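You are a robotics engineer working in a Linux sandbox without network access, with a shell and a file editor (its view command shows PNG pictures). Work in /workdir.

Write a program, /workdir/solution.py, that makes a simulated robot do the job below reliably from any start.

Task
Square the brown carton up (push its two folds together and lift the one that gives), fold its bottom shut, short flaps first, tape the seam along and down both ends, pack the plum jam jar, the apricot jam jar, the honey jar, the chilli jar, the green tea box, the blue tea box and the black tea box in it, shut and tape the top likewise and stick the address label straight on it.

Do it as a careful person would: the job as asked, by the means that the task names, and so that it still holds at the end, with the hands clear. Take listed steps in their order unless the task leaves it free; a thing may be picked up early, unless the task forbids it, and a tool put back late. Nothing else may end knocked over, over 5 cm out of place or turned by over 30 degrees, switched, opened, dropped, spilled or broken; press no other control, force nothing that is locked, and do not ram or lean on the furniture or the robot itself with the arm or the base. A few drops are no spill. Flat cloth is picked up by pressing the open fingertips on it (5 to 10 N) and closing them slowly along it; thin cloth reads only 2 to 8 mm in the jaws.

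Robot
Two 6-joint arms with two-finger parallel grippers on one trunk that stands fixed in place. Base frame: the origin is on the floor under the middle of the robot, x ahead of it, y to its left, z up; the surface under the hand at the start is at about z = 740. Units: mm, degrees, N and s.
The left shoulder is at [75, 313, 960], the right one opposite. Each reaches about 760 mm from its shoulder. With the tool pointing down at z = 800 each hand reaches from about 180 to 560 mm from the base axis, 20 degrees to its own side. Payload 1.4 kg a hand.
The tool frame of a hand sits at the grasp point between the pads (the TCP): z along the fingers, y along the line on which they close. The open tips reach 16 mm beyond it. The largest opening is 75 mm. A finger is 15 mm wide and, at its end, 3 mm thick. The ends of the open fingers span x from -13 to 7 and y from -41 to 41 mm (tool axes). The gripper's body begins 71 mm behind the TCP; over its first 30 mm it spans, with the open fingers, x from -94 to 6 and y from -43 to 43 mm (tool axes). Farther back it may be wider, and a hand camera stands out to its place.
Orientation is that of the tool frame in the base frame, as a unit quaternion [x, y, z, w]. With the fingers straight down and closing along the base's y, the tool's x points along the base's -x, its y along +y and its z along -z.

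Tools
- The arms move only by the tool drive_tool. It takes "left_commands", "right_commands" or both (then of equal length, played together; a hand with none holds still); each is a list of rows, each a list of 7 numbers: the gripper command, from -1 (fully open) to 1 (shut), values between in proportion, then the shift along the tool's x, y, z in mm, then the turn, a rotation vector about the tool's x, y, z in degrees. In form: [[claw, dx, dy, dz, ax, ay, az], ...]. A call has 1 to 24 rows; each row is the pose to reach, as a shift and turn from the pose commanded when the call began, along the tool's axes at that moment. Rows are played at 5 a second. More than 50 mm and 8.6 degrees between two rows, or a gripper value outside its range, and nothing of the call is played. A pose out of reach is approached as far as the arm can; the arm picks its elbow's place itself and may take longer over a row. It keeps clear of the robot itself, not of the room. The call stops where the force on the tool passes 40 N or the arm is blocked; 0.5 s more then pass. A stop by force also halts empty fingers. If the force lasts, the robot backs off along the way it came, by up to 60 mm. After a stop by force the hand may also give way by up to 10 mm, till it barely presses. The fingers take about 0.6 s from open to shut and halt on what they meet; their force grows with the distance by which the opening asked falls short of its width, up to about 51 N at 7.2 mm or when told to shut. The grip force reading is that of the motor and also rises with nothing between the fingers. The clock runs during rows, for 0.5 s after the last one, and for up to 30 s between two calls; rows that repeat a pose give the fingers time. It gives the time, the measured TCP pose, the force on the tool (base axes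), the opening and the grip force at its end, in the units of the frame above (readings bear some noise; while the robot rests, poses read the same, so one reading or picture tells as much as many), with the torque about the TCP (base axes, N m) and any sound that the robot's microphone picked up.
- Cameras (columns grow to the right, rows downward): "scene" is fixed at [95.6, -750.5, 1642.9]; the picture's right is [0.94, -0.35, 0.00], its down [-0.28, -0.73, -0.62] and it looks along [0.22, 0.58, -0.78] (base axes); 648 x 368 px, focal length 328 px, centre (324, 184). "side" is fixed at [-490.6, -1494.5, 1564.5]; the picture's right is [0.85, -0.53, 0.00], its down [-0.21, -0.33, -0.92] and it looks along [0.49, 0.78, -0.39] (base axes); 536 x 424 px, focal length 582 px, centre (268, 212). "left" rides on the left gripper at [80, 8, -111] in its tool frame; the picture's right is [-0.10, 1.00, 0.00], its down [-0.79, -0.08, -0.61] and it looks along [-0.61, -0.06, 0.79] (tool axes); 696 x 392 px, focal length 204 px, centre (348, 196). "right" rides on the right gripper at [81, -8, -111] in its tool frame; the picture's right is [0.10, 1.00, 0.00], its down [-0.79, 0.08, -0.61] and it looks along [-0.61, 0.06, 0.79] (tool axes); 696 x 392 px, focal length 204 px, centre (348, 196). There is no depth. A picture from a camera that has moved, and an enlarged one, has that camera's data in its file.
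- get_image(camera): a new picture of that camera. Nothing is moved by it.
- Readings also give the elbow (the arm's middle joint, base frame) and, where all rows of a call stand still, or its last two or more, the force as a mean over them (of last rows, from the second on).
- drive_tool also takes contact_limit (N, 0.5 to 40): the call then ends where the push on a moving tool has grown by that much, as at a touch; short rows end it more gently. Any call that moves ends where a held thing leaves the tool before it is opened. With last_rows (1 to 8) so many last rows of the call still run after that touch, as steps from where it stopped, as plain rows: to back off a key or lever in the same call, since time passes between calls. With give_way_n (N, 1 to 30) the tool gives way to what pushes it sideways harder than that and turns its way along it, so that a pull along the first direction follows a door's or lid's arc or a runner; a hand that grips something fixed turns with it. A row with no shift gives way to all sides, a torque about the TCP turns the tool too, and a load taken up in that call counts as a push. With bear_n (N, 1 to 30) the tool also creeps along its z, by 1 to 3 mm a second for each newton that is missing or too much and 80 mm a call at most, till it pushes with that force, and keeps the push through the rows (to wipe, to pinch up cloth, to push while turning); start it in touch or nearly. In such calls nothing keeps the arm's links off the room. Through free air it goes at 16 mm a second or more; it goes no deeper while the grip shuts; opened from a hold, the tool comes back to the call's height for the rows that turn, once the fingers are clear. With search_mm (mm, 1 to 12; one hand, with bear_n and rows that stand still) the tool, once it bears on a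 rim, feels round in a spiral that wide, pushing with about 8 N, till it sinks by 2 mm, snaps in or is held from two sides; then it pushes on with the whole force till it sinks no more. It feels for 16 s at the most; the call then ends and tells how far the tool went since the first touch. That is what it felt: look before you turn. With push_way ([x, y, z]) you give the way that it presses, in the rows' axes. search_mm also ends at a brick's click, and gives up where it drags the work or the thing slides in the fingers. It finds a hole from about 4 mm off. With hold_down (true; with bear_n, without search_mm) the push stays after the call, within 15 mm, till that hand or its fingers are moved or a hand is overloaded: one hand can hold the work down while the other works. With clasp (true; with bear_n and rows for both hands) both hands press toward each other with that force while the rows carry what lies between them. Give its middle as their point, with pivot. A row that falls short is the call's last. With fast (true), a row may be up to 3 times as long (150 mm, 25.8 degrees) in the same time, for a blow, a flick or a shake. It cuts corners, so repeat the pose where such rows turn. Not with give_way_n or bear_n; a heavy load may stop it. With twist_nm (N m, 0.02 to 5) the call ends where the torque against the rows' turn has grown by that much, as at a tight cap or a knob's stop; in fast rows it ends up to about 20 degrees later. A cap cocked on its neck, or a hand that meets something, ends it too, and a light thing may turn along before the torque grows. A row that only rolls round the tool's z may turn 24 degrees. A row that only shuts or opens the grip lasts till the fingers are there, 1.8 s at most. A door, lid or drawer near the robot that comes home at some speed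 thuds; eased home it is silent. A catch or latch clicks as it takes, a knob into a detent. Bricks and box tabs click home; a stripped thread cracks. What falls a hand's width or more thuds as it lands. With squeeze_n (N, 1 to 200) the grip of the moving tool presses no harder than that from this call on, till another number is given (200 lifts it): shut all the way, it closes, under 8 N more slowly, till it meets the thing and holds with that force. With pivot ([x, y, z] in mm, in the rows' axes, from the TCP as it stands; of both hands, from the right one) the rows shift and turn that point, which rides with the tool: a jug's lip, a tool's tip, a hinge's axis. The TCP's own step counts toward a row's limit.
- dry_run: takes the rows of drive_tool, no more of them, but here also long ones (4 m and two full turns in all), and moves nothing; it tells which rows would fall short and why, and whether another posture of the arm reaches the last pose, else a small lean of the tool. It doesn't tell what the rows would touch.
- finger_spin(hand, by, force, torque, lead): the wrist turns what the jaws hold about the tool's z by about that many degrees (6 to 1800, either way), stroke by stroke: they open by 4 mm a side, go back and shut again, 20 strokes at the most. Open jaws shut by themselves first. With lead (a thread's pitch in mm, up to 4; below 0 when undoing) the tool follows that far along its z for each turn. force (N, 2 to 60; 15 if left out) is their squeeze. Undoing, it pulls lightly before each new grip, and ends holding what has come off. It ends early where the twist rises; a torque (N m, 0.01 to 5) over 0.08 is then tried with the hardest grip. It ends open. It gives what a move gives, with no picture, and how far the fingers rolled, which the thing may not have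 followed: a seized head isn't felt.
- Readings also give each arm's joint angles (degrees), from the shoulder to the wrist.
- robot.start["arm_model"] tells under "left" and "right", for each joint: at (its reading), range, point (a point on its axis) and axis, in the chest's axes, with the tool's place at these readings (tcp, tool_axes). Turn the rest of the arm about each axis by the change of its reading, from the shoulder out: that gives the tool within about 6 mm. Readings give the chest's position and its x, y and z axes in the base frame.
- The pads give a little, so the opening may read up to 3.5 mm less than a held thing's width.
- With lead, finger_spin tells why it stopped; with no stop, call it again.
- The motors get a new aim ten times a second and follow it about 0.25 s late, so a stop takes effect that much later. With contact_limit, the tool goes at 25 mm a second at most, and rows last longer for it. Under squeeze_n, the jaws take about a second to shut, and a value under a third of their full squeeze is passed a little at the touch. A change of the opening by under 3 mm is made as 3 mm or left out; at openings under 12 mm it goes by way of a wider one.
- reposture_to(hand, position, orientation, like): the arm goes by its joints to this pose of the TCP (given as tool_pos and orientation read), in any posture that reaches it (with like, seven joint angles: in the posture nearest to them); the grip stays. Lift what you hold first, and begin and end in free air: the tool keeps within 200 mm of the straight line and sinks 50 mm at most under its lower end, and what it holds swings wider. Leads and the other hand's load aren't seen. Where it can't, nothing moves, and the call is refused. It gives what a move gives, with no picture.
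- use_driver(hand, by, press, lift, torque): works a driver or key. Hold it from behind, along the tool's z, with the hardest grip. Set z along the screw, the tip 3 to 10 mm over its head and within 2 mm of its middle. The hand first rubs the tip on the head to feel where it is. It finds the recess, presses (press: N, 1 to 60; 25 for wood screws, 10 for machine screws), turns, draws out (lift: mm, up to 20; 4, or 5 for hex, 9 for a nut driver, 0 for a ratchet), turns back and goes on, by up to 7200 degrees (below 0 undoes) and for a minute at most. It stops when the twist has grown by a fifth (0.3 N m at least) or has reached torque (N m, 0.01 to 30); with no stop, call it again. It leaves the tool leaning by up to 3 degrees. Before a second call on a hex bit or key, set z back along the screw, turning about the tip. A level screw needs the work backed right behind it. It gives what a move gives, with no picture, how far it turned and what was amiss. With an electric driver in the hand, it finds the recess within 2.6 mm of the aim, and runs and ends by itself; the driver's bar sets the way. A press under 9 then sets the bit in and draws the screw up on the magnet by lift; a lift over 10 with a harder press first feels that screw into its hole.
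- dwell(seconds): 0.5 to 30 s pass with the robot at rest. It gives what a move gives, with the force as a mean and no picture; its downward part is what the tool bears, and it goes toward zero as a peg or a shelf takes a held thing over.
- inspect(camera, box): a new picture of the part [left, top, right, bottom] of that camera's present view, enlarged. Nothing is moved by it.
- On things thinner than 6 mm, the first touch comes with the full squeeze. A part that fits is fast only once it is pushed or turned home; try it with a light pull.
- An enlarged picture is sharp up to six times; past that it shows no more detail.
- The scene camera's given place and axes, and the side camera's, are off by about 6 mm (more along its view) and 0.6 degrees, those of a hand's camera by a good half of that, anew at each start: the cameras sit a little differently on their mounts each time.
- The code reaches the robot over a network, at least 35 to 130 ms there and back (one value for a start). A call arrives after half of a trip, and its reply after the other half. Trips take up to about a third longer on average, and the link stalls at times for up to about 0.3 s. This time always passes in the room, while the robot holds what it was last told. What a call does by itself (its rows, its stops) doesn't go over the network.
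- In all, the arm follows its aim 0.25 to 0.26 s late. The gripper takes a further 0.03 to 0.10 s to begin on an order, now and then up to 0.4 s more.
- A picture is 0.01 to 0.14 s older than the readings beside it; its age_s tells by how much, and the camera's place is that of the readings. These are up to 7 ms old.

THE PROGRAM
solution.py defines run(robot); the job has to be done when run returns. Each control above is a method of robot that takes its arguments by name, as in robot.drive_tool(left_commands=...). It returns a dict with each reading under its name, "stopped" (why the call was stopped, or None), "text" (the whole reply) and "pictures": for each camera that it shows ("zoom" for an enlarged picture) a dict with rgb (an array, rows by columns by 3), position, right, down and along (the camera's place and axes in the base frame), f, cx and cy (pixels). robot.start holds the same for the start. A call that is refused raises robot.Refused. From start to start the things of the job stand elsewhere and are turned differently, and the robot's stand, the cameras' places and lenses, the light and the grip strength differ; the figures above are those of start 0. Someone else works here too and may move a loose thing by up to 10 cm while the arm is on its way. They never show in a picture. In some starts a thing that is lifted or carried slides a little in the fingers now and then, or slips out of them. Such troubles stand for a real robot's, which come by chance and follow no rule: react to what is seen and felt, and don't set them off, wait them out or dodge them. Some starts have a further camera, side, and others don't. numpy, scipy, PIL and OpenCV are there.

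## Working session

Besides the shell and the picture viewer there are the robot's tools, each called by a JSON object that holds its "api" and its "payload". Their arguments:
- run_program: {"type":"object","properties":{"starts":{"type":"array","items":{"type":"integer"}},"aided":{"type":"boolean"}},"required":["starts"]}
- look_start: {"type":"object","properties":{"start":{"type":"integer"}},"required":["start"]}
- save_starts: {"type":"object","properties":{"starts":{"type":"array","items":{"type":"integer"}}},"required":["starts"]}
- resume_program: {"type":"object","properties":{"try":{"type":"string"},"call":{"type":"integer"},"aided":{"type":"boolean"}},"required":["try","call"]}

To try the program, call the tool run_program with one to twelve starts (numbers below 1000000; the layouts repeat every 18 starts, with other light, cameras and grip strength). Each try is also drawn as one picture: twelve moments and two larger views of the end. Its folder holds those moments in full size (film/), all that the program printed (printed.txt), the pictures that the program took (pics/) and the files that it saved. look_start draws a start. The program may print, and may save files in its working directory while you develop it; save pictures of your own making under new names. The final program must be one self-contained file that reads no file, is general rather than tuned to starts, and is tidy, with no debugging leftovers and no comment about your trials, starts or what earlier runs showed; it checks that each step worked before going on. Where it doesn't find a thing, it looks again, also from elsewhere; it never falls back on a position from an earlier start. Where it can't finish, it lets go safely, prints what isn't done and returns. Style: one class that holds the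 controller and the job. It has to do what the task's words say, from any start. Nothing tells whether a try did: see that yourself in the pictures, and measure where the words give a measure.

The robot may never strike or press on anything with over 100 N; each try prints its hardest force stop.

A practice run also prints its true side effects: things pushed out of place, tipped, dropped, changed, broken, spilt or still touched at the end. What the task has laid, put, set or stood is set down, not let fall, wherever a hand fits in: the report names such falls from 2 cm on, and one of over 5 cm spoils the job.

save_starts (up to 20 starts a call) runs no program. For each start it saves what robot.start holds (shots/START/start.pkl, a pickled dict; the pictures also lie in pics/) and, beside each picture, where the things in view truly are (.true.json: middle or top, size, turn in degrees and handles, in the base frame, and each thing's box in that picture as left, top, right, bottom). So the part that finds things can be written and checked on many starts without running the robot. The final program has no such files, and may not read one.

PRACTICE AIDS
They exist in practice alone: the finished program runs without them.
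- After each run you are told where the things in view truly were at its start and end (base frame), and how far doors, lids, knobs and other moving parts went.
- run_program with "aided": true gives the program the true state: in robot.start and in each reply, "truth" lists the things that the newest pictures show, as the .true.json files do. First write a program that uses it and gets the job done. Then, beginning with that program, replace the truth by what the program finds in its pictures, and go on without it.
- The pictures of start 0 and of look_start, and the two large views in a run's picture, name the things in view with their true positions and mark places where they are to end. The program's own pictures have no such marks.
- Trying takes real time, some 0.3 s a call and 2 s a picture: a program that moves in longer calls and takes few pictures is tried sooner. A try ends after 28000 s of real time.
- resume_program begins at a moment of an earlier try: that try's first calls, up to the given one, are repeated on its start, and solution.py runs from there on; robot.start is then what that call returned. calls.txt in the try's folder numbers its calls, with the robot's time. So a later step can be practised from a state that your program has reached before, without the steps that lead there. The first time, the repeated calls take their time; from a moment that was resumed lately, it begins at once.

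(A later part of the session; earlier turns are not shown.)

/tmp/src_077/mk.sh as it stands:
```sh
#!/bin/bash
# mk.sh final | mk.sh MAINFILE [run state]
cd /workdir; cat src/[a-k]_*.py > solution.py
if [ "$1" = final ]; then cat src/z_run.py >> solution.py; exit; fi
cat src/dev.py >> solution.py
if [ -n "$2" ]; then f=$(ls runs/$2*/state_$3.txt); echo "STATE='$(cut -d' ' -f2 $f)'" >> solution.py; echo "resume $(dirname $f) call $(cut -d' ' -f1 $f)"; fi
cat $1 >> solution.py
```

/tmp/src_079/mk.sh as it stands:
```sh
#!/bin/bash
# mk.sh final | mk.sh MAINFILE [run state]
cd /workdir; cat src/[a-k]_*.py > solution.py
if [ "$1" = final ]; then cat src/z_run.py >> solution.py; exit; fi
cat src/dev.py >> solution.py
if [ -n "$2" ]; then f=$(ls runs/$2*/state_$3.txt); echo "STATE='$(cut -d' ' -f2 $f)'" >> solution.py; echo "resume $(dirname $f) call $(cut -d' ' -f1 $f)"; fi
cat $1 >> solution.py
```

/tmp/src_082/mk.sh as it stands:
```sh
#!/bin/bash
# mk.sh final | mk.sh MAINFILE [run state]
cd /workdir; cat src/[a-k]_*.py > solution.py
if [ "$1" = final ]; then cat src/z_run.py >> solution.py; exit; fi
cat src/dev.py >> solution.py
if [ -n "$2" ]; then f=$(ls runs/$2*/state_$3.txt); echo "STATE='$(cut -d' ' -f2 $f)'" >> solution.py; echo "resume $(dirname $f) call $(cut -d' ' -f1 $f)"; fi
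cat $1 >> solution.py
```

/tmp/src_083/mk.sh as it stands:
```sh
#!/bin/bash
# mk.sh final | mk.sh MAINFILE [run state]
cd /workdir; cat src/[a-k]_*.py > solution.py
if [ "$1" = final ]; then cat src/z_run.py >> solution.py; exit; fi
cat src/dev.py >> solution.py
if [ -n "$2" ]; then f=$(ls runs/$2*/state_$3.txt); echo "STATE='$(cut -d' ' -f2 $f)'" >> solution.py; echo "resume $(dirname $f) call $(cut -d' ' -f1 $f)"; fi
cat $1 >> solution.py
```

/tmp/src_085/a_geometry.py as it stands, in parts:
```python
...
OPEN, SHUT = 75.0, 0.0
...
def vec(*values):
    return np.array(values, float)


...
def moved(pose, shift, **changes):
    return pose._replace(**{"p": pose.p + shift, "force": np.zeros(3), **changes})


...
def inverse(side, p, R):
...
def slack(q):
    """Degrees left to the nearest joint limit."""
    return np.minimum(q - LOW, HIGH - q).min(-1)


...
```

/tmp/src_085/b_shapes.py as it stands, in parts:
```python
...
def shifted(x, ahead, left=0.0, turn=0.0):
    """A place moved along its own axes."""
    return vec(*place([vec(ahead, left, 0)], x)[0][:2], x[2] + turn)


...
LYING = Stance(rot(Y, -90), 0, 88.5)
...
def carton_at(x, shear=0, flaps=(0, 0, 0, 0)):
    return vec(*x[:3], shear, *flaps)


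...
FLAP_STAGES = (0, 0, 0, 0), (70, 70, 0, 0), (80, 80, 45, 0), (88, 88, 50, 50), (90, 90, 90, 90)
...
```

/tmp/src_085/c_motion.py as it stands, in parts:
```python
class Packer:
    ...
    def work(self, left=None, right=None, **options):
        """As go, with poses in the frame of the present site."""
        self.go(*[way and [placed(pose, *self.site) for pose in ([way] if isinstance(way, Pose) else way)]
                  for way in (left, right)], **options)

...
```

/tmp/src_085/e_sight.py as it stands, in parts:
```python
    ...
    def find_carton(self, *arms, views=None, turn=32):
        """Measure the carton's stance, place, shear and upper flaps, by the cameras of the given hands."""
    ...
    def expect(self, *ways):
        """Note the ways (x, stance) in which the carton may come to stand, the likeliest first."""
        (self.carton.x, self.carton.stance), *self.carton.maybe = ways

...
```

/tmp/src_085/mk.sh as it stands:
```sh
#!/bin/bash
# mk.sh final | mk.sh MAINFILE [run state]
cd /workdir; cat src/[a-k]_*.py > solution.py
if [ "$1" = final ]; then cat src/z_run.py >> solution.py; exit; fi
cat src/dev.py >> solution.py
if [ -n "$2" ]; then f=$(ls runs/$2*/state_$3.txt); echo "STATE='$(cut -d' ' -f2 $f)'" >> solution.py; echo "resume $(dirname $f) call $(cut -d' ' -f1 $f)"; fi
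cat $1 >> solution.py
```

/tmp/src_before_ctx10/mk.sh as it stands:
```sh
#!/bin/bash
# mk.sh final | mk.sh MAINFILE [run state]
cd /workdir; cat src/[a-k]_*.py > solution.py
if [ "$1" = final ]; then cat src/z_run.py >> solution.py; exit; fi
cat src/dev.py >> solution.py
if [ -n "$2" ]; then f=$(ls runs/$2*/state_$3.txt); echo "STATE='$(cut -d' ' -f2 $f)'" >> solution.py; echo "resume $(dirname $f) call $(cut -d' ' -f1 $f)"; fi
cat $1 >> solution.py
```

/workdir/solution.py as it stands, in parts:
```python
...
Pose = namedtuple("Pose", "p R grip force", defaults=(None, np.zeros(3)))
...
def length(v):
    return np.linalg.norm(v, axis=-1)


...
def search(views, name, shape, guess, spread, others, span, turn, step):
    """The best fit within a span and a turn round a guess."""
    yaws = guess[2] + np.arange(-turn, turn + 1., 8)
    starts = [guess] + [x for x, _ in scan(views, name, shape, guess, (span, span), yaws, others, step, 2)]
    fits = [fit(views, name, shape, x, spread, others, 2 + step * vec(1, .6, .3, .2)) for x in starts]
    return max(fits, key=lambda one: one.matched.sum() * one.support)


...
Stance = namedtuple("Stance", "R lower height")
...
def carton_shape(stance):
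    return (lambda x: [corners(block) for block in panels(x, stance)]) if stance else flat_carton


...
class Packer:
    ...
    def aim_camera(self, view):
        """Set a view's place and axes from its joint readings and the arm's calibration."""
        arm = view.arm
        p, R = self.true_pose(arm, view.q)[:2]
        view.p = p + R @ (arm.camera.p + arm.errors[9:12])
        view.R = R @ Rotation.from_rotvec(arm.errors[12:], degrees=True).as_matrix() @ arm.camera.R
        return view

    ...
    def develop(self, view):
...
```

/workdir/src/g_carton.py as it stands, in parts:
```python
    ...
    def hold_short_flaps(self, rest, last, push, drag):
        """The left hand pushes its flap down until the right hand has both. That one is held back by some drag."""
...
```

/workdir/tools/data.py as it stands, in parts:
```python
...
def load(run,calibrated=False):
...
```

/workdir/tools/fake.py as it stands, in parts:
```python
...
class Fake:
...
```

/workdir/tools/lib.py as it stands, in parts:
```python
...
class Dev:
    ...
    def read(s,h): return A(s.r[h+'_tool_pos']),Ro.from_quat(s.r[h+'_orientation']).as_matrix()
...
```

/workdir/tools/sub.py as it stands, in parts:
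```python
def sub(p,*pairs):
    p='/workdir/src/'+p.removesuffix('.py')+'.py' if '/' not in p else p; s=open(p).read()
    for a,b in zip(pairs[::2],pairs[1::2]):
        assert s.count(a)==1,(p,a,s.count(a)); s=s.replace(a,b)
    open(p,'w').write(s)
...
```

```bash
cd /workdir; ls -t tools | head -30 | tr '\n' ' '; grep -l "shots" tools/*.py | tr '\n' ' '; grep -n -E "^LOW|^HIGH" src/a_geometry.py; grep -n -A4 "^def shifted" src/*.py; sed -n 1,45p src/d_views.py; cat tools/s.sh
```

```text
t83.py wedge.py gapat.py stops.py flapsat.py t81.py t80.py mon.py ends.py sim.py drop.py data.py m.py tp.py sub.py s.sh tr.py p.sh ov.py fake.py label.py flap.py pack.py lib.py flip.py tape.py gun2.py last.sh sq.py lay.py tools/data.py tools/fake.py tools/flapsat.py tools/gapat.py tools/kin.py tools/lay.py tools/mon.py tools/off.py tools/sim.py tools/stops.py tools/summ.py tools/topviews.py tools/tp.py tools/tr.py tools/wedge.py 121:LOW = vec(-148, -88, 22, -88, 2, -118)
122:HIGH = vec(173, 118, 162, 88, 178, 118)
src/b_shapes.py:15:def shifted(x, ahead, left=0.0, turn=0.0):
src/b_shapes.py-16-    """A place moved along its own axes."""
src/b_shapes.py-17-    return vec(*place([vec(ahead, left, 0)], x)[0][:2], x[2] + turn)
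src/b_shapes.py-18-
src/b_shapes.py-19-
    # ------------------------------------------------------------ taking pictures

    def viewpoints(self, arm, target, distance, count=1, rises=(50, 90), turns=(0, 360), squint=0, spread=False):
        """Poses from which the hand camera shows a target clear of the fingers, up to the squint aside.

        A single one lies near the arm's present posture; several lie far from each other, in
        the eye's place or, with spread, in the joints.
        """
        n = 1500
        rise = self.random.uniform(*rises, n)
        gaze = -level(self.random.uniform(*turns, n)) * cos(rise)[:, None] - Z * sin(rise)[:, None]
        eye = target - gaze * distance * self.random.uniform(.9, 1.1, (n, 1))
        aside = self.random.uniform(-squint, squint, (n, 1))
        sight = frame(vec(-sin(17), 0, cos(17)) * cos(aside) + Y * sin(aside), X)
        R = frame(gaze, level(self.random.uniform(0, 360, n))) @ sight.transpose(0, 2, 1)
        p = eye - R @ arm.camera.p
        q = self.exact(arm, p, R)
        keep = np.flatnonzero(slack(q) > 8)
        keep = keep[self.clearances(arm, q[keep], SHUT, self.obstacles()).min(1) > 35] if len(keep) else keep
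        if not len(keep):
            raise RuntimeError(f"the {arm.name} hand finds no place to look from")
        here = self.solve(arm, arm.aim)
        chosen = [keep[length(q[keep] - here).argmin()]]
        place = q * (1, 1, 1, 1.5, 1.5, .8) if spread else eye
        while len(chosen) < count:
            chosen.append(keep[length(place[keep, None] - place[chosen]).min(1).argmax()])
        tour = chosen[:1]
        for _ in chosen[1:]:
            tour.append(min(set(chosen) - set(tour), key=lambda k: abs(q[k] - q[tour[-1]]).max(), default=tour[0]))
        return [Pose(p[k], R[k]) for k in tour]

    def aim_camera(self, view):
        """Set a view's place and axes from its joint readings and the arm's calibration."""
        arm = view.arm
        p, R = self.true_pose(arm, view.q)[:2]
        view.p = p + R @ (arm.camera.p + arm.errors[9:12])
        view.R = R @ Rotation.from_rotvec(arm.errors[12:], degrees=True).as_matrix() @ arm.camera.R
        return view

    def photo(self, arm):
        """A picture of a hand camera, with its place, its colours and what the robot hides in it."""
        picture = self.call("get_image", camera=arm.name)["pictures"][arm.name]
        R = camera_axes(picture) @ arm.camera.R.T
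        q = inverse(arm.side, picture["position"] - R @ arm.camera.p, R) + PLAY * arm.way
        view = SimpleNamespace(arm=arm, q=q, rgb=picture["rgb"], f=picture["f"],
#!/bin/bash
cd /workdir; timeout 570 python3 tools/sim.py "$@" | sed 's/crease_short_flaps:[0-9]* r miss [34]mm[^;]*; //g; s/fold_bottom:[0-9]* l miss 3mm 5deg[^;]*//' | grep -v ': $' | grep -v "${H:-zzz}"
```

```bash
cd /workdir; python - <<'E'
import sys; sys.path.insert(0,'tools')
from sub import sub
sub('c_motion','''                lift = 22 * Z * (part[-1] is not row[-1])
                part += [moved(part[-1], lift * share) for share in (1, 1, 0)[:pause]]
''','''                lifts = np.outer(np.arange(2, 23, 4), Z)
                free = slack(inverse(arm.side, part[-1].p + lifts, part[-1].R[None].repeat(len(lifts), 0))) > 1
                lift = lifts[free].max(0, initial=0) * (part[-1] is not row[-1])
                part += [moved(part[-1], lift * share) for share in (1, 1, 0)[:pause]]
''')
sub('g_carton','''        angle = 90 + self.carton.x[3] if self.carton.stance else 0
''','''        angle = 90 + self.carton.x[3] if self.carton.stance and self.carton.x[3] > -78 else 0
''')
sub('g_carton','''                    (carton_at(shifted(site, 0, 35 - slide), -35), LYING))
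''','''                    (carton_at(shifted(site, 0, 35 - slide), -35), LYING), (site, None))
''')
sub('g_carton','''        if abs(self.carton.x[3]) > 15:
            raise RuntimeError("the carton doesn't stay square")''','''        if not self.carton.stance or abs(self.carton.x[3]) > 15:
            raise RuntimeError("the carton doesn't stay square")''')
sub('g_carton','''        self.carton.x[4:] = 90
        self.find_carton(self.right)
''','''        self.expect(*[(carton_at(self.carton.x, self.carton.x[3], FLAP_STAGES[k]), self.carton.stance) for k in (4, 1)])
        self.find_carton(self.right)
''')
sub('g_carton','''            self.hold_short_flaps(60, 100, 11, 0)
            self.work([moved(outside, vec(0, 50, 15)), outside], settle=1)
''','''            self.hold_short_flaps(60, 100, 11, next(self.drags))
            wide = moved(outside, -12 * X, grip=OPEN)    # the flap may lean outward
            self.work([moved(wide, vec(0, 50, 15)), wide, outside], settle=1)
''')
sub('c_motion','''        self.ripped = False     #''','''        self.drags = cycle((0, -4, 4))    # of the hand on the top's short flaps, for each try at shutting the top
        self.ripped = False     #''')
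sub('dev','s.patience = 14;','s.drags = cycle((0, -4, 4)); s.patience = 14;')
E
grep -n -A4 "^def moved" src/a_geometry.py; grep -n "^def search" -A22 src/b_image.py
```

```text
86:def moved(pose, shift, **changes):
87-    return pose._replace(**{"p": pose.p + shift, "force": np.zeros(3), **changes})
88-
89-
90-def backed(pose, distance, **changes):
149:def search(views, name, shape, guess, spread, others, span, turn, step):
150-    """The best fit within a span and a turn round a guess."""
151-    yaws = guess[2] + np.arange(-turn, turn + 1., 8)
152-    starts = [guess] + [x for x, _ in scan(views, name, shape, guess, (span, span), yaws, others, step, 2)]
153-    fits = [fit(views, name, shape, x, spread, others, 2 + step * vec(1, .6, .3, .2)) for x in starts]
154-    return max(fits, key=lambda one: one.matched.sum() * one.support)
155-
156-
157-GRID = np.stack(np.meshgrid(np.arange(100., 860, 5), np.arange(-740., 740, 5), TABLE, indexing="ij"), -1)[:, :, 0]
158-
159-
160-def carve(views, name, height, others=(), points=GRID):
161-    """For points raised by some height, how well all pictures agree that they have a look."""
162-    total, weight = 0.0, .15
163-    for view in views:
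164-        pixels = project(view, points + Z * height)
165-        seen = sample(hiding(view, others), pixels, 1.0) == 0
166-        seen = seen * np.minimum(350 / length(points - view.p), 1) ** 2
167-        total, weight = total + seen * np.clip(sample(look(view, name), pixels), 0, 1), weight + seen
168-    return total / weight
169-
170-
171-def peaks(chart, count):
```

```bash
cd /workdir; cat tools/data.py | head -50; sed -n 45,76p src/d_views.py; src/mk.sh tools/m.py; tools/s.sh 5 6 7 | cut -c1-400
```

```text
import sys,pickle,glob,numpy as np; sys.path.insert(0,'/workdir'); sys.path.insert(0,'/workdir/tools')
from fake import *
from PIL import Image
def load(run,calibrated=False):
    D=pickle.load(open(f'/workdir/runs/{run}/shots.pkl','rb')); files=[f for f in sorted(glob.glob(f'/workdir/runs/{run}/pics/*.png'),key=lambda f:int(f.split('/')[-1].split('_')[0])) if '/000_' not in f]
    files=files[-len(D['shots']):]
    d=Dev(Fake(int(run.split('start')[1])%18)); d.truth=D['truth']
    for a,c in zip(d.arms,D['camera']): a.camera=Pose(*c)
    V=[]
    for s,f in zip(D['shots'],files):
        if calibrated:
            for a,e in zip(d.arms,s['errors']): a.errors=e
        v=SimpleNamespace(arm=getattr(d,s['hand']),q=s['q'],f=s['f'],middle=s['middle'],rgb=np.asarray(Image.open(f).convert('RGB')),robot=[(getattr(d,n),q,w) for n,q,w in s['robot']],tag=s['tag'],s=s,file=f)
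        V.append(d.develop(d.aim_camera(v)))
    return d,V
def mont(ims,cols,scale,out='/workdir/view/a.png'):
    ims=[Image.fromarray(i if i.dtype==np.uint8 else (np.clip(i,0,1)*255).astype('uint8')).convert('RGB') for i in ims]; w,h=int(ims[0].width*scale),int(ims[0].height*scale)
    M=Image.new('RGB',(w*cols,h*-(-len(ims)//cols)))
    for k,i in enumerate(ims): M.paste(i.resize((w,h),Image.LANCZOS),(k%cols*w,k//cols*h))
    M.save(out)
        view = SimpleNamespace(arm=arm, q=q, rgb=picture["rgb"], f=picture["f"],
                               middle=vec(picture["cx"], picture["cy"]))
        view.robot = [(each, self.joints(each), self.width(each)) for each in self.arms]
        return self.develop(self.aim_camera(view))

    def develop(self, view):
        parts = []
        for arm, q, width in view.robot:
            own = arm is view.arm
            groups = self.outline(arm, (view.q if own else q + SAG * gravity(q))[None], width)
            for balls in groups[:4 if own else 5] + groups[-5:]:
                reach = balls[0, :, None, 3:] * .9 + (0 if own else 10)
                parts.append((balls[0, :, None, :3] + reach * CUBE @ view.R.T).reshape(-1, 3))
        view.hidden = cover(view, parts, 6)
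        rgb = cv2.GaussianBlur(view.rgb.astype(np.float32), (0, 0), .7)
        table = project(view, vec(*product(range(330, 600, 10), range(-580, 480, 10), (TABLE,))))
        colours = sample(rgb, table[sample(view.hidden, table, 1.0) == 0])
        colours = colours[colours.max(1) < 250]
        if len(colours) > 300:
            colours = colours[colours[:, 2] >= np.percentile(colours[:, 2], 70)]
            view.arm.casts.append(np.median(colours / (colours[:, 2:] + 1), axis=0))
        colour = rgb / np.median(view.arm.casts or [np.ones(3)], axis=0)
        view.colour = (colour / (np.percentile(colour[..., 2], 92) + 1)).astype(np.float32)
        return view

    def photos(self, arm, target, distance, count=1, **options):
        views = []
        for pose in self.viewpoints(arm, target, distance, count, **options):
            self.move(arm, pose._replace(grip=SHUT), hold=2)
            views.append(self.photo(arm))
        return views

layout 5 {'near': np.float64(270.0), 'middle': np.float64(0.0)} C [429.8  19.2   5. ] G [ 389. -274.    3.] L [ 466. -423.  -20.]
   gun [ 389. -274.    3.] -> [ 300. -460.   60.]
   aside plum jam jar [363. 280. -54.] -> [320. 280.   0.]
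   aside blue tea box [444. 362.  90.] -> [480. 380.  40.]
 3 shutting and taping the bottom t=558 cpu=5: hold_short_flaps:1735 l arms 8; hold_short_flaps:1739 l links 43; fold_near_bottom_flap:1795 l miss 3mm 5deg q=[ 40 -15 160 -42  78  58]
   aside green tea box [550. 292. -44.] -> [500. 300.  60.]
 7 shutting and taping the top t=1113 cpu=3: fold_top:1835 l links 51; shut_far_flap:1761 l cam 62; tape:1972 l links 51
   gun [ 300. -460.   60.] -> [ 389. -274.    3.]
  [422|0] label in hand 0 support 1.00
  label 0 1.0 carton [420.  -24.4   2. ] {'name': 'address label', 'centre': [466.0, -423.0, 815.0], 'size': [76.0, 114.0, 0.0], 'yaw': -110.0, 'tilt': 0, 'foot_top_z': [814.0, 816.0]}
 total 1256 calls 442
layout 6 {'near': np.float64(205.0), 'middle': np.float64(-145.0)} C [ 424.1 -132.6   15. ] G [ 308. -439.   -3.] L [ 400. -599.   -2.]
   gun [ 308. -439.   -3.] -> [ 540. -420.  -80.]
   aside honey jar [434. 145. 171.] -> [500. 180.  80.]
   aside apricot jam jar [338. 151. -28.] -> [260. 180.   0.]
   aside blue tea box [560.  71.  40.] -> [520. 280.  60.]
 3 shutting and taping the bottom t=565 cpu=4: hold_short_flaps:1735 l arms 8; hold_short_flaps:1739 l links 43; fold_near_bottom_flap:1795 l miss 3mm 5deg q=[ 40 -15 160 -42  78  58]
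   aside chilli jar [620. 211. 113.] -> [480. 380.  80.]
 7 shutting and taping the top t=1101 cpu=3: fold_top:1835 l links 51; shut_far_flap:1761 l cam 62; tape:1972 l links 51
   gun [ 540. -420.  -80.] -> [ 308. -439.   -3.]
  [430|0] label in hand 0 support 1.00
  label 0 1.0 carton [420. -50.   2.] {'name': 'address label', 'centre': [400.0, -599.0, 815.0], 'size': [76.0, 114.0, 0.0], 'yaw': -92.0, 'tilt': 0, 'foot_top_z': [814.0, 816.0]}
 total 1244 calls 450
layout 7 {'near': np.float64(265.0), 'middle': np.float64(-50.0)} C [414.2 -10.9   6. ] G [ 377. -324.   -3.] L [ 443. -494.   35.]
   gun [ 377. -324.   -3.] -> [ 540. -320.  -70.]
   aside green tea box [468. 256.   6.] -> [420. 440.   0.]
   aside apricot jam jar [382. 265.  22.] -> [320. 420.  20.]
 3 shutting and taping the bottom t=575 cpu=4: hold_short_flaps:1735 l arms 8; hold_short_flaps:1739 l links 43; fold_near_bottom_flap:1795 l miss 3mm 5deg q=[ 40 -15 160 -42  78  58]
   aside black tea box [648. 313.  52.] -> [500. 320.  60.]
   aside blue tea box [ 669.  217. -124.] -> [500. 220. 240.]
 7 shutting and taping the top t=1140 cpu=3: fold_top:1835 l links 51; shut_far_flap:1761 l cam 62; tape:1972 l links 51
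   gun [ 540. -320.  -70.] -> [ 377. -324.   -3.]
  [444|0] label in hand 0 support 1.00
  label 0 1.0 carton [420. -50.   2.] {'name': 'address label', 'centre': [443.0, -494.0, 815.0], 'size': [76.0, 114.0, 0.0], 'yaw': -55.0, 'tilt': 0, 'foot_top_z': [814.0, 816.0]}
 total 1281 calls 464
```

```bash
cd /workdir; sed -n 1835p solution.py; cat > /tmp/hy.py <<'E'
import sys; sys.path.insert(0,'/workdir/tools')
from data import *
import solution as S
def load2(run, pick):
    D=pickle.load(open(f'/workdir/runs/{run}/shots.pkl','rb')); files=[f for f in sorted(glob.glob(f'/workdir/runs/{run}/pics/*.png'),key=lambda f:int(f.split('/')[-1].split('_')[0])) if '/000_' not in f]
    files=files[-len(D['shots']):]
    d=Dev(Fake(int(run.split('start')[1])%18))
    for a,c in zip(d.arms,D['camera']): a.camera=Pose(*c)
    ks=pick(D); out=[]
    for k,(s,f) in enumerate(zip(D['shots'],files)):
        if k not in ks and not (2<k<14 and k%3==0): continue
        for a,e in zip(d.arms,s['errors']): a.errors=e
        v=SimpleNamespace(arm=getattr(d,s['hand']),q=s['q'],f=s['f'],middle=s['middle'],rgb=np.asarray(Image.open(f).convert('RGB')),robot=[(getattr(d,n),q,w) for n,q,w in s['robot']],s=s)
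        d.develop(d.aim_camera(v))
        if k in ks: out.append(v)
    return out
def pick(D):
    ns=[e['n'] for e in D['trace'] if 'shut_far_flap' in e['where']]
    ns=[n for n in ns if n+1 not in ns]; ks=[]
    for n in ns: ks+=[k for k,s in enumerate(D['shots']) if s['n']>n][:2]
    return ks
for run in sys.argv[1:]:
    V=load2(run,pick); o=run
    for i in range(0,len(V),2):
        x,st=V[i].s['carton']; st=Stance(*st); sp=(20,20,8,.3 if st.lower else 8,6,6,6,6)
        fs=[search(V[i:i+2],'board',carton_shape(st),carton_at(x,x[3],FLAP_STAGES[k]),sp,[],120,32,12) for k in (4,1)]
        o+=f" | {V[i].arm.name[0]}{V[i+1].arm.name[0]} shut {fs[0].support:.2f} open {fs[1].support:.2f} d{length(fs[1].x[:2]-x[:2]):.0f}"
    print(o,flush=True)
E
(timeout 200 python /tmp/hy.py 083_start101 083_start102 083_start103 083_start104 083_start105 083_start106 083_start107 082_start89 082_start90 > /tmp/h1 2>&1 &) ; timeout 200 python /tmp/hy.py 083_start91 083_start96 083_start98 083_start99 082_start92 082_start93 082_start94 082_start95 082_start97; sleep 3; cat /tmp/h1
```

```text
            self.work([sweeping(NEAR, *stage) for stage in ((0, 0), (8, 6), (20, 8), (33, 8), (45, 8), (54, 8))],
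083_start91 | rr shut 0.93 open 0.79 d17 | rr shut 0.86 open 0.79 d5
083_start96 | rr shut 0.95 open 0.74 d13 | rr shut 0.91 open 0.78 d2
083_start98 | rr shut 0.96 open 0.82 d14 | rr shut 0.92 open 0.79 d3
083_start99 | rr shut 0.95 open 0.83 d5 | rr shut 0.93 open 0.86 d4
082_start92 | rr shut 0.96 open 0.61 d19 | rr shut 0.96 open 0.86 d3
082_start93 | rr shut 0.91 open 0.74 d10 | rr shut 0.96 open 0.91 d3
082_start94 | rr shut 0.90 open 0.71 d9 | rr shut 0.96 open 0.89 d2
082_start95 | rr shut 0.89 open 0.63 d30 | rr shut 0.93 open 0.81 d1
082_start97 | rr shut 0.93 open 0.81 d16 | rr shut 0.91 open 0.85 d3
083_start101 | rr shut 0.95 open 0.82 d17 | rr shut 0.90 open 0.82 d2
083_start102 | rr shut 0.92 open 0.76 d17 | rr shut 0.92 open 0.84 d2
083_start103 | rr shut 0.98 open 0.67 d22 | rr shut 0.96 open 0.83 d2
083_start104 | rr shut 0.93 open 0.77 d13 | rr shut 0.97 open 0.82 d2
083_start105 | rr shut 0.95 open 0.82 d14 | rr shut 0.97 open 0.76 d3
083_start106 | rr shut 0.96 open 0.82 d10 | rr shut 0.97 open 0.88 d4
083_start107 | rr shut 0.98 open 0.59 d14 | rr shut 0.98 open 0.83 d3
082_start89 | rr shut 0.93 open 0.57 d9 | rr shut 0.91 open 0.71 d3
082_start90 | rr shut 0.89 open 0.72 d13 | rr shut 0.93 open 0.73 d3
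```

```bash
cd /workdir; python - <<'E'
import sys; sys.path.insert(0,'tools')
from sub import sub
sub('c_motion','''                lifts = np.outer(np.arange(2, 23, 4), Z)
                free = slack(inverse(arm.side, part[-1].p + lifts, part[-1].R[None].repeat(len(lifts), 0))) > 1
                lift = lifts[free].max(0, initial=0) * (part[-1] is not row[-1])
''','''                lifts = np.outer(np.arange(2, 23, 4), Z) * (part[-1] is not row[-1])
                lift = lifts[slack(inverse(arm.side, part[-1].p + lifts, part[-1].R)) > 1].max(0, initial=0)
''')
sub('c_motion','''On the way it is also lifted a little then,
        so that its joints' friction bears some of the load.''','''On the way it is also lifted a little then,
        as far as it can reach, so that its joints' friction bears some of the load.''')
sub('g_carton','''        self.expect(*[(carton_at(self.carton.x, self.carton.x[3], FLAP_STAGES[k]), self.carton.stance) for k in (4, 1)])
''','''        self.expect(*[(np.r_[self.carton.x[:4], FLAP_STAGES[k]], self.carton.stance) for k in (4, 1)])
''')
E
src/mk.sh tools/m.py; tools/s.sh 16 | cut -c1-200 | tail -3
src/mk.sh final; python -c "import ast;ast.parse(open('solution.py').read())"; awk 'length>120' solution.py | wc -l; diff /tmp/solution_085.py solution.py; cp solution.py /tmp/solution_086.py; rm -rf /tmp/src_086; cp -r src /tmp/src_086
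```

```text
  [432|0] label in hand 0 support 1.00
  label 0 1.0 carton [420.  -30.1   2. ] {'name': 'address label', 'centre': [421.0, -445.0, 815.0], 'size': [76.0, 114.0, 0.0], 'yaw': -94.0, 'tilt': 0, 'foot_top_z': [814.0, 816.0]}
 total 1273 calls 453
0
706a707
>         self.drags = cycle((0, -4, 4))    # of the hand on the top's short flaps, for each try at shutting the top
802c803
<         so that its joints' friction bears some of the load.
---
>         as far as it can reach, so that its joints' friction bears some of the load.
814c815,816
<                 lift = 22 * Z * (part[-1] is not row[-1])
---
>                 lifts = np.outer(np.arange(2, 23, 4), Z) * (part[-1] is not row[-1])
>                 lift = lifts[slack(inverse(arm.side, part[-1].p + lifts, part[-1].R)) > 1].max(0, initial=0)
1495c1497
<         angle = 90 + self.carton.x[3] if self.carton.stance else 0
---
>         angle = 90 + self.carton.x[3] if self.carton.stance and self.carton.x[3] > -78 else 0
1538c1540
<                     (carton_at(shifted(site, 0, 35 - slide), -35), LYING))
---
>                     (carton_at(shifted(site, 0, 35 - slide), -35), LYING), (site, None))
1547c1549
<         if abs(self.carton.x[3]) > 15:
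---
>         if not self.carton.stance or abs(self.carton.x[3]) > 15:
1760c1762
<         self.carton.x[4:] = 90
---
>         self.expect(*[(np.r_[self.carton.x[:4], FLAP_STAGES[k]], self.carton.stance) for k in (4, 1)])
1829,1830c1831,1833
<             self.hold_short_flaps(60, 100, 11, 0)
<             self.work([moved(outside, vec(0, 50, 15)), outside], settle=1)
---
>             self.hold_short_flaps(60, 100, 11, next(self.drags))
>             wide = moved(outside, -12 * X, grip=OPEN)    # the flap may lean outward
>             self.work([moved(wide, vec(0, 50, 15)), wide, outside], settle=1)
```

{"api": "run_program", "payload": {"starts": [120,121,122,123,124,125,126,127,128,129,131,132]}}

```text
start 120: the program ran to its end; ended at 1516 s after 733 calls; force stops 0; side effects: none; picture: runs/086_start120/film.png
truly, at the start (base frame, mm): brown carton middle [376.0, 16.0, 742.0], turned -85.0 degrees; plum jam jar middle [199.0, 187.0, 771.0], turned -71.0 degrees; brown carton inside top [332.0, 12.0, 828.0], turned -85.0 degrees; apricot jam jar middle [191.0, 31.0, 771.0], turned 66.0 degrees; honey jar middle [370.0, 303.0, 771.0], turned 33.0 degrees; chilli jar middle [470.0, 205.0, 771.0], turned -46.0 degrees; green tea box middle [375.0, 422.0, 774.0], turned -20.0 degrees; blue tea box middle [248.0, 299.0, 774.0], turned 145.0 degrees; black tea box middle [298.0, 209.0, 774.0], turned -153.0 degrees; address label middle [369.0, -512.0, 815.0], turned -110.0 degrees; brown carton front bottom flap middle [283.0, 8.0, 742.0], turned to 0.0 degrees (shut 90.0, open 0.0); brown carton left bottom flap middle [284.0, 44.0, 749.0], turned to 0.0 degrees (shut 90.0, open 0.0); brown carton left wall middle [373.0,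 51.0, 749.0], turned to 2.0 degrees (shut 90.0, open 0.0); brown carton back bottom flap middle [296.0, -161.0, 752.0], turned to 0.0 degrees (shut 90.0, open 0.0); brown carton back wall middle [390.0, -153.0, 752.0], turned to 178.0 degrees (shut 90.0, open 0.0); brown carton right bottom flap middle [303.0, -196.0, 745.0], turned to -0.0 degrees (shut 90.0, open 0.0)
truly, at the end (base frame, mm): brown carton middle [337.0, -56.0, 792.0], turned 91.0 degrees; plum jam jar middle [471.0, -1.0, 778.0], turned 114.0 degrees; brown carton inside top [424.0, -55.0, 748.0], turned 91.0 degrees; apricot jam jar middle [430.0, 35.0, 778.0], turned -66.0 degrees; honey jar middle [483.0, -113.0, 778.0], turned -162.0 degrees; chilli jar middle [374.0, -115.0, 778.0], turned -142.0 degrees; green tea box middle [483.0, -58.0, 777.0], turned -179.0 degrees; blue tea box middle [369.0, -58.0, 777.0], turned -180.0 degrees; black tea box middle [376.0, -3.0, 781.0], turned -179.0 degrees; address label middle [386.0, -45.0, 845.0], turned 0.0 degrees; red tape gun middle [412.0, -349.0, 769.0], turned 3.0 degrees; brown carton left top flap middle [424.0, -132.0, 839.0], turned to 89.8 degrees (shut 90.0, open 0.0); brown carton left wall middle [426.0, -175.0, 792.0], turned to 88.8 degrees (shut 90.0, open 0.0); label feeder middle [394.0, -520.0, 777.0], turned -110.0 degrees; brown carton front top flap middle [380.0, -56.0, 843.0], turned to 90.1 degrees (shut 90.0, open 0.0); brown carton right wall middle [422.0, 68.0, 792.0], turned to 88.8 degrees (shut 90.0, open 0.0)
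truly, parts that move: brown carton front bottom flap turns from 90 (shut) to 0 (open) degrees: 0 at the start, 0 to 90.3 on the way, 90 at the end; brown carton left bottom flap turns from 90 (shut) to 0 (open) degrees: 0 at the start, -0.4 to 134.7 on the way, 89.7 at the end; brown carton left wall turns from 90 (shut) to 0 (open) degrees: 2 at the start, 2 to 135 on the way, 88.8 at the end; brown carton back bottom flap turns from 90 (shut) to 0 (open) degrees: 0 at the start, -0.2 to 90.3 on the way, 90 at the end; brown carton back wall turns from 90 (shut) to 0 (open) degrees: 178 at the start, 45 to 178 on the way, 91.2 at the end; brown carton right bottom flap turns from 90 (shut) to 0 (open) degrees: -0 at the start, -0 to 127.7 on the way, 89.7 at the end; brown carton right wall turns from 90 (shut) to 0 (open) degrees: 2 at the start, 2 to 135 on the way, 88.8 at the end; brown carton back top flap turns from 90 (shut) to 0 (open) degrees: 0 at the start, -0.6 to 90.3 on the way, 90 at the end
The carton is packed, taped and labelled.

start 121: the program ran to its end; ended at 1619 s after 778 calls; force stops 0; side effects: none; picture: runs/086_start121/film.png
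truly, at the start (base frame, mm): plum jam jar middle [370.0, 307.0, 771.0], turned 166.0 degrees; brown carton inside top [418.0, 120.0, 828.0], turned -90.0 degrees; apricot jam jar middle [459.0, 485.0, 771.0], turned -27.0 degrees; honey jar middle [683.0, 284.0, 771.0], turned -160.0 degrees; chilli jar middle [640.0, 175.0, 771.0], turned 151.0 degrees; green tea box middle [649.0, 94.0, 774.0], turned 85.0 degrees; blue tea box middle [625.0, 387.0, 774.0], turned -177.0 degrees; black tea box middle [533.0, 327.0, 774.0], turned 30.0 degrees; address label middle [513.0, -405.0, 815.0], turned -90.0 degrees; brown carton back bottom flap middle [369.0, -50.0, 752.0], turned to 0.0 degrees (shut 90.0, open 0.0); brown carton right bottom flap middle [373.0, -85.0, 745.0], turned to -0.0 degrees (shut 90.0, open 0.0); brown carton front bottom flap middle [369.0, 120.0, 742.0], turned to 0.0 degrees (shut 90.0, open 0.0); brown carton back wall middle [463.0, -50.0, 752.0], turned to 178.0 degrees (shut 90.0, open 0.0); brown carton left bottom flap middle [373.0, 155.0, 749.0], turned to 0.0 degrees (shut 90.0, open 0.0); brown carton right wall middle [463.0, -85.0, 745.0], turned to 2.0 degrees (shut 90.0, open 0.0); brown carton left wall middle [463.0, 155.0, 749.0], turned to 2.0 degrees (shut 90.0, open 0.0)
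truly, at the end (base frame, mm): brown carton middle [315.0, -49.0, 792.0], turned 92.0 degrees; plum jam jar middle [453.0, -97.0, 778.0], turned 36.0 degrees; brown carton inside top [402.0, -45.0, 748.0], turned 92.0 degrees; apricot jam jar middle [363.0, -108.0, 778.0], turned -151.0 degrees; honey jar middle [454.0, 16.0, 778.0], turned 61.0 degrees; chilli jar middle [401.0, 43.0, 778.0], turned -129.0 degrees; green tea box middle [357.0, -49.0, 777.0], turned 2.0 degrees; blue tea box middle [356.0, 5.0, 781.0], turned 2.0 degrees; black tea box middle [447.0, -45.0, 777.0], turned -177.0 degrees; address label middle [364.0, -50.0, 845.0], turned 2.0 degrees; brown carton left top flap middle [404.0, -122.0, 839.0], turned to 89.9 degrees (shut 90.0, open 0.0); brown carton left wall middle [407.0, -165.0, 792.0], turned to 88.5 degrees (shut 90.0, open 0.0); brown carton front top flap middle [359.0, -47.0, 843.0], turned to 90.1 degrees (shut 90.0, open 0.0); red tape gun middle [476.0, -267.0, 769.0], turned -1.0 degrees; brown carton right wall middle [397.0, 79.0, 792.0], turned to 88.5 degrees (shut 90.0, open 0.0); brown carton left bottom flap middle [404.0, -122.0, 745.0], turned to 89.7 degrees (shut 90.0, open 0.0)
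truly, parts that move: brown carton back bottom flap turns from 90 (shut) to 0 (open) degrees: 0 at the start, -2 to 90.3 on the way, 90 at the end; brown carton right bottom flap turns from 90 (shut) to 0 (open) degrees: -0 at the start, -0 to 127.5 on the way, 89.7 at the end; brown carton front bottom flap turns from 90 (shut) to 0 (open) degrees: 0 at the start, 0 to 90.3 on the way, 90 at the end; brown carton back wall turns from 90 (shut) to 0 (open) degrees: 178 at the start, 79.7 to 178 on the way, 91.5 at the end; brown carton left bottom flap turns from 90 (shut) to 0 (open) degrees: 0 at the start, -0.1 to 134.2 on the way, 89.7 at the end; brown carton right wall turns from 90 (shut) to 0 (open) degrees: 2 at the start, 2 to 135 on the way, 88.5 at the end; brown carton left wall turns from 90 (shut) to 0 (open) degrees: 2 at the start, 2 to 135 on the way, 88.5 at the end; brown carton left top flap turns from 90 (shut) to 0 (open) degrees: 0 at the start, 0 to 109.4 on the way, 89.9 at the end
Trying again: stopped in row 1 (left hand): the held thing left the tool; the commanded pose is now the measured one.
Trying again: a good doesn't go down into its place.
The carton is packed, taped and labelled.

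start 122: the program ran to its end; ended at 1487 s after 733 calls; force stops 0; side effects: none; picture: runs/086_start122/film.png
truly, at the start (base frame, mm): brown carton middle [513.0, 120.0, 742.0], turned -90.0 degrees; plum jam jar middle [390.0, 351.0, 771.0], turned -69.0 degrees; brown carton inside top [468.0, 120.0, 828.0], turned -90.0 degrees; apricot jam jar middle [368.0, 451.0, 771.0], turned 99.0 degrees; honey jar middle [540.0, 272.0, 771.0], turned -94.0 degrees; chilli jar middle [695.0, 157.0, 771.0], turned -34.0 degrees; green tea box middle [752.0, 257.0, 774.0], turned -130.0 degrees; blue tea box middle [489.0, 421.0, 774.0], turned -45.0 degrees; black tea box middle [679.0, 366.0, 774.0], turned -71.0 degrees; address label middle [563.0, -405.0, 815.0], turned -90.0 degrees; brown carton back bottom flap middle [419.0, -50.0, 752.0], turned to 0.0 degrees (shut 90.0, open 0.0); brown carton right bottom flap middle [423.0, -85.0, 745.0], turned to -0.0 degrees (shut 90.0, open 0.0); brown carton front bottom flap middle [419.0, 120.0, 742.0], turned to 0.0 degrees (shut 90.0, open 0.0); brown carton left bottom flap middle [423.0, 155.0, 749.0], turned to 0.0 degrees (shut 90.0, open 0.0); brown carton back wall middle [513.0, -50.0, 752.0], turned to 178.0 degrees (shut 90.0, open 0.0); brown carton right wall middle [513.0, -85.0, 745.0], turned to 2.0 degrees (shut 90.0, open 0.0)
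truly, at the end (base frame, mm): brown carton middle [343.0, -46.0, 792.0], turned 92.0 degrees; plum jam jar middle [479.0, -96.0, 778.0], turned 8.0 degrees; brown carton inside top [430.0, -43.0, 748.0], turned 92.0 degrees; apricot jam jar middle [380.0, -100.0, 778.0], turned 175.0 degrees; honey jar middle [429.0, 48.0, 778.0], turned -144.0 degrees; chilli jar middle [475.0, 20.0, 778.0], turned -19.0 degrees; green tea box middle [375.0, 10.0, 781.0], turned -178.0 degrees; blue tea box middle [482.0, -39.0, 777.0], turned -177.0 degrees; black tea box middle [385.0, -46.0, 777.0], turned -178.0 degrees; address label middle [388.0, -45.0, 845.0], turned 3.0 degrees; brown carton left top flap middle [432.0, -120.0, 839.0], turned to 89.9 degrees (shut 90.0, open 0.0); brown carton left wall middle [434.0, -163.0, 792.0], turned to 88.9 degrees (shut 90.0, open 0.0); brown carton front top flap middle [386.0, -44.0, 843.0], turned to 90.1 degrees (shut 90.0, open 0.0); red tape gun middle [520.0, -265.0, 769.0], turned -1.0 degrees; brown carton left bottom flap middle [432.0, -120.0, 745.0], turned to 89.7 degrees (shut 90.0, open 0.0); brown carton right wall middle [426.0, 80.0, 792.0], turned to 88.9 degrees (shut 90.0, open 0.0)
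truly, parts that move: brown carton back bottom flap turns from 90 (shut) to 0 (open) degrees: 0 at the start, 0 to 90.3 on the way, 90 at the end; brown carton right bottom flap turns from 90 (shut) to 0 (open) degrees: -0 at the start, -0.4 to 127.7 on the way, 89.7 at the end; brown carton front bottom flap turns from 90 (shut) to 0 (open) degrees: 0 at the start, 0 to 90.3 on the way, 90 at the end; brown carton left bottom flap turns from 90 (shut) to 0 (open) degrees: 0 at the start, -0.3 to 135.1 on the way, 89.7 at the end; brown carton back wall turns from 90 (shut) to 0 (open) degrees: 178 at the start, 45 to 178 on the way, 91.1 at the end; brown carton right wall turns from 90 (shut) to 0 (open) degrees: 2 at the start, 2 to 135 on the way, 88.9 at the end; brown carton left wall turns from 90 (shut) to 0 (open) degrees: 2 at the start, 2 to 135 on the way, 88.9 at the end; brown carton back top flap turns from 90 (shut) to 0 (open) degrees: 0 at the start, -0.7 to 90.3 on the way, 90 at the end
Trying again: a good is not as it was.
The carton is packed, taped and labelled.

start 123: the program ran to its end; ended at 1456 s after 688 calls; force stops 0; side effects: none; picture: runs/086_start123/film.png
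truly, at the start (base frame, mm): brown carton middle [463.0, 70.0, 742.0], turned -90.0 degrees; plum jam jar middle [343.0, 237.0, 771.0], turned -158.0 degrees; brown carton inside top [418.0, 70.0, 828.0], turned -90.0 degrees; apricot jam jar middle [340.0, 377.0, 771.0], turned 73.0 degrees; honey jar middle [478.0, 342.0, 771.0], turned -95.0 degrees; chilli jar middle [429.0, 412.0, 771.0], turned 163.0 degrees; green tea box middle [541.0, 331.0, 774.0], turned 80.0 degrees; blue tea box middle [631.0, 294.0, 774.0], turned 121.0 degrees; black tea box middle [644.0, 83.0, 774.0], turned -38.0 degrees; address label middle [513.0, -455.0, 815.0], turned -90.0 degrees; red tape gun middle [477.0, -311.0, 769.0], turned 0.0 degrees; label feeder middle [539.0, -455.0, 777.0], turned -90.0 degrees; brown carton right bottom flap middle [373.0, -135.0, 745.0], turned to -0.0 degrees (shut 90.0, open 0.0); brown carton back bottom flap middle [369.0, -100.0, 752.0], turned to 0.0 degrees (shut 90.0, open 0.0); brown carton right wall middle [463.0, -135.0, 745.0], turned to 2.0 degrees (shut 90.0, open 0.0); brown carton back wall middle [463.0, -100.0, 752.0], turned to 178.0 degrees (shut 90.0, open 0.0)
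truly, at the end (base frame, mm): brown carton middle [336.0, -53.0, 792.0], turned 91.0 degrees; plum jam jar middle [418.0, 42.0, 778.0], turned 45.0 degrees; brown carton inside top [422.0, -51.0, 748.0], turned 91.0 degrees; apricot jam jar middle [376.0, -107.0, 778.0], turned -12.0 degrees; honey jar middle [467.0, 10.0, 778.0], turned 100.0 degrees; chilli jar middle [470.0, -102.0, 778.0], turned 46.0 degrees; green tea box middle [376.0, -54.0, 777.0], turned -179.0 degrees; blue tea box middle [379.0, 3.0, 781.0], turned 1.0 degrees; black tea box middle [463.0, -49.0, 777.0], turned 1.0 degrees; address label middle [379.0, -49.0, 845.0], turned 1.0 degrees; brown carton left top flap middle [423.0, -127.0, 839.0], turned to 89.8 degrees (shut 90.0, open 0.0); brown carton left wall middle [425.0, -170.0, 792.0], turned to 88.2 degrees (shut 90.0, open 0.0); red tape gun middle [477.0, -313.0, 769.0], turned -1.0 degrees; brown carton front top flap middle [379.0, -52.0, 843.0], turned to 90.1 degrees (shut 90.0, open 0.0); brown carton right wall middle [420.0, 74.0, 792.0], turned to 88.2 degrees (shut 90.0, open 0.0); brown carton left bottom flap middle [423.0, -127.0, 745.0], turned to 89.7 degrees (shut 90.0, open 0.0)
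truly, parts that move: brown carton right bottom flap turns from 90 (shut) to 0 (open) degrees: -0 at the start, -0.2 to 128 on the way, 89.7 at the end; brown carton back bottom flap turns from 90 (shut) to 0 (open) degrees: 0 at the start, 0 to 90.3 on the way, 90 at the end; brown carton right wall turns from 90 (shut) to 0 (open) degrees: 2 at the start, 2 to 135 on the way, 88.2 at the end; brown carton back wall turns from 90 (shut) to 0 (open) degrees: 178 at the start, 45 to 178 on the way, 91.8 at the end; brown carton left bottom flap turns from 90 (shut) to 0 (open) degrees: 0 at the start, -0.1 to 135.7 on the way, 89.7 at the end; brown carton back top flap turns from 90 (shut) to 0 (open) degrees: 0 at the start, -0.6 to 90.3 on the way, 90 at the end; brown carton front bottom flap turns from 90 (shut) to 0 (open) degrees: 0 at the start, -0.1 to 90.3 on the way, 90 at the end; brown carton front top flap turns from 90 (shut) to 0 (open) degrees: 0 at the start, 0 to 90.3 on the way, 90.1 at the end
Trying again: a good is not as it was.
The carton is packed, taped and labelled.

start 124: the program ran to its end; ended at 1649 s after 822 calls; force stops 0; side effects: none; picture: runs/086_start124/film.png
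truly, at the start (base frame, mm): brown carton middle [364.0, 111.0, 742.0], turned -71.0 degrees; plum jam jar middle [413.0, 388.0, 771.0], turned -83.0 degrees; brown carton inside top [321.0, 97.0, 828.0], turned -71.0 degrees; apricot jam jar middle [387.0, 463.0, 771.0], turned 174.0 degrees; honey jar middle [369.0, 288.0, 771.0], turned -71.0 degrees; chilli jar middle [287.0, 365.0, 771.0], turned -35.0 degrees; green tea box middle [517.0, 362.0, 774.0], turned -115.0 degrees; blue tea box middle [582.0, 191.0, 774.0], turned 72.0 degrees; black tea box middle [451.0, 553.0, 774.0], turned -121.0 degrees; address label middle [421.0, -445.0, 815.0], turned -94.0 degrees; brown carton back bottom flap middle [330.0, -80.0, 752.0], turned to 0.0 degrees (shut 90.0, open 0.0); brown carton front bottom flap middle [275.0, 81.0, 742.0], turned to 0.0 degrees (shut 90.0, open 0.0); brown carton left bottom flap middle [267.0, 115.0, 749.0], turned to 0.0 degrees (shut 90.0, open 0.0); brown carton right bottom flap middle [345.0, -112.0, 745.0], turned to -0.0 degrees (shut 90.0, open 0.0); brown carton back wall middle [419.0, -50.0, 752.0], turned to 178.0 degrees (shut 90.0, open 0.0); brown carton left wall middle [352.0, 144.0, 749.0], turned to 2.0 degrees (shut 90.0, open 0.0)
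truly, at the end (base frame, mm): brown carton middle [328.0, -34.0, 792.0], turned 92.0 degrees; plum jam jar middle [462.0, 30.0, 778.0], turned 120.0 degrees; brown carton inside top [414.0, -31.0, 748.0], turned 92.0 degrees; apricot jam jar middle [364.0, -90.0, 778.0], turned 175.0 degrees; honey jar middle [414.0, 55.0, 778.0], turned -81.0 degrees; chilli jar middle [464.0, -86.0, 778.0], turned 137.0 degrees; green tea box middle [465.0, -28.0, 777.0], turned -177.0 degrees; blue tea box middle [370.0, -38.0, 777.0], turned -178.0 degrees; black tea box middle [369.0, 18.0, 781.0], turned 1.0 degrees; address label middle [378.0, -31.0, 845.0], turned 2.0 degrees; red tape gun middle [425.0, -258.0, 769.0], turned 2.0 degrees; brown carton left top flap middle [417.0, -109.0, 839.0], turned to 89.9 degrees (shut 90.0, open 0.0); brown carton left wall middle [419.0, -152.0, 792.0], turned to 89.3 degrees (shut 90.0, open 0.0); label feeder middle [447.0, -446.0, 777.0], turned -94.0 degrees; brown carton right wall middle [410.0, 92.0, 792.0], turned to 89.3 degrees (shut 90.0, open 0.0); brown carton right top flap middle [412.0, 48.0, 839.0], turned to 89.9 degrees (shut 90.0, open 0.0)
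truly, parts that move: brown carton back bottom flap turns from 90 (shut) to 0 (open) degrees: 0 at the start, 0 to 90.3 on the way, 90 at the end; brown carton front bottom flap turns from 90 (shut) to 0 (open) degrees: 0 at the start, 0 to 90.3 on the way, 90 at the end; brown carton left bottom flap turns from 90 (shut) to 0 (open) degrees: 0 at the start, 0 to 133.2 on the way, 89.7 at the end; brown carton right bottom flap turns from 90 (shut) to 0 (open) degrees: -0 at the start, -0.9 to 127.7 on the way, 89.7 at the end; brown carton back wall turns from 90 (shut) to 0 (open) degrees: 178 at the start, 45 to 178 on the way, 90.7 at the end; brown carton left wall turns from 90 (shut) to 0 (open) degrees: 2 at the start, 2 to 135 on the way, 89.3 at the end; brown carton left top flap turns from 90 (shut) to 0 (open) degrees: 0 at the start, 0 to 109.4 on the way, 89.9 at the end; brown carton right wall turns from 90 (shut) to 0 (open) degrees: 2 at the start, 2 to 135 on the way, 89.3 at the end
Trying again: the carton doesn't open.
Trying again: stopped in row 3 (left hand): the held thing left the tool; the commanded pose is now the measured one.
Trying again: a good has left the left hand.
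Trying again: a good is not as it was.
The carton is packed, taped and labelled.

start 125: the program ran to its end; ended at 1383 s after 665 calls; force stops 0; side effects: none; picture: runs/086_start125/film.png
truly, at the start (base frame, mm): brown carton middle [487.0, 93.0, 742.0], turned -103.0 degrees; plum jam jar middle [324.0, 286.0, 771.0], turned -38.0 degrees; brown carton inside top [443.0, 103.0, 828.0], turned -103.0 degrees; apricot jam jar middle [441.0, 319.0, 771.0], turned -25.0 degrees; honey jar middle [424.0, 409.0, 771.0], turned -131.0 degrees; chilli jar middle [590.0, 366.0, 771.0], turned -31.0 degrees; green tea box middle [292.0, 94.0, 774.0], turned -91.0 degrees; blue tea box middle [547.0, 285.0, 774.0], turned -168.0 degrees; black tea box middle [677.0, 331.0, 774.0], turned -37.0 degrees; address label middle [444.0, -462.0, 815.0], turned -93.0 degrees; brown carton back bottom flap middle [358.0, -52.0, 752.0], turned to 0.0 degrees (shut 90.0, open 0.0); brown carton right bottom flap middle [354.0, -87.0, 745.0], turned to -0.0 degrees (shut 90.0, open 0.0); brown carton left bottom flap middle [407.0, 147.0, 749.0], turned to 0.0 degrees (shut 90.0, open 0.0); brown carton back wall middle [449.0, -73.0, 752.0], turned to 178.0 degrees (shut 90.0, open 0.0); brown carton right wall middle [442.0, -107.0, 745.0], turned to 2.0 degrees (shut 90.0, open 0.0); brown carton front bottom flap middle [395.0, 113.0, 742.0], turned to 0.0 degrees (shut 90.0, open 0.0)
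truly, at the end (base frame, mm): brown carton middle [340.0, -57.0, 792.0], turned 92.0 degrees; plum jam jar middle [480.0, -114.0, 778.0], turned 127.0 degrees; brown carton inside top [427.0, -54.0, 748.0], turned 92.0 degrees; apricot jam jar middle [384.0, -115.0, 778.0], turned 78.0 degrees; honey jar middle [427.0, 37.0, 778.0], turned -128.0 degrees; chilli jar middle [469.0, 8.0, 778.0], turned -104.0 degrees; green tea box middle [473.0, -52.0, 777.0], turned 3.0 degrees; blue tea box middle [383.0, -56.0, 777.0], turned 0.0 degrees; black tea box middle [382.0, 0.0, 781.0], turned 1.0 degrees; address label middle [385.0, -54.0, 845.0], turned 2.0 degrees; brown carton left top flap middle [429.0, -131.0, 839.0], turned to 89.8 degrees (shut 90.0, open 0.0); red tape gun middle [443.0, -313.0, 769.0], turned 3.0 degrees; brown carton left wall middle [431.0, -174.0, 792.0], turned to 89.0 degrees (shut 90.0, open 0.0); label feeder middle [470.0, -464.0, 777.0], turned -93.0 degrees; brown carton front top flap middle [383.0, -55.0, 843.0], turned to 90.1 degrees (shut 90.0, open 0.0); brown carton right wall middle [422.0, 69.0, 792.0], turned to 89.0 degrees (shut 90.0, open 0.0)
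truly, parts that move: brown carton back bottom flap turns from 90 (shut) to 0 (open) degrees: 0 at the start, 0 to 90.3 on the way, 90 at the end; brown carton right bottom flap turns from 90 (shut) to 0 (open) degrees: -0 at the start, -0 to 127.6 on the way, 89.7 at the end; brown carton left bottom flap turns from 90 (shut) to 0 (open) degrees: 0 at the start, -0.2 to 135.2 on the way, 89.7 at the end; brown carton back wall turns from 90 (shut) to 0 (open) degrees: 178 at the start, 45 to 178 on the way, 91 at the end; brown carton right wall turns from 90 (shut) to 0 (open) degrees: 2 at the start, 2 to 135 on the way, 89 at the end; brown carton front bottom flap turns from 90 (shut) to 0 (open) degrees: 0 at the start, 0 to 90.3 on the way, 90 at the end; brown carton left wall turns from 90 (shut) to 0 (open) degrees: 2 at the start, 2 to 135 on the way, 89 at the end; brown carton back top flap turns from 90 (shut) to 0 (open) degrees: 0 at the start, -0.7 to 90.3 on the way, 90 at the end
The carton is packed, taped and labelled.

start 126: the program ran to its end; ended at 1610 s after 776 calls; force stops 0; side effects: none; picture: runs/086_start126/film.png
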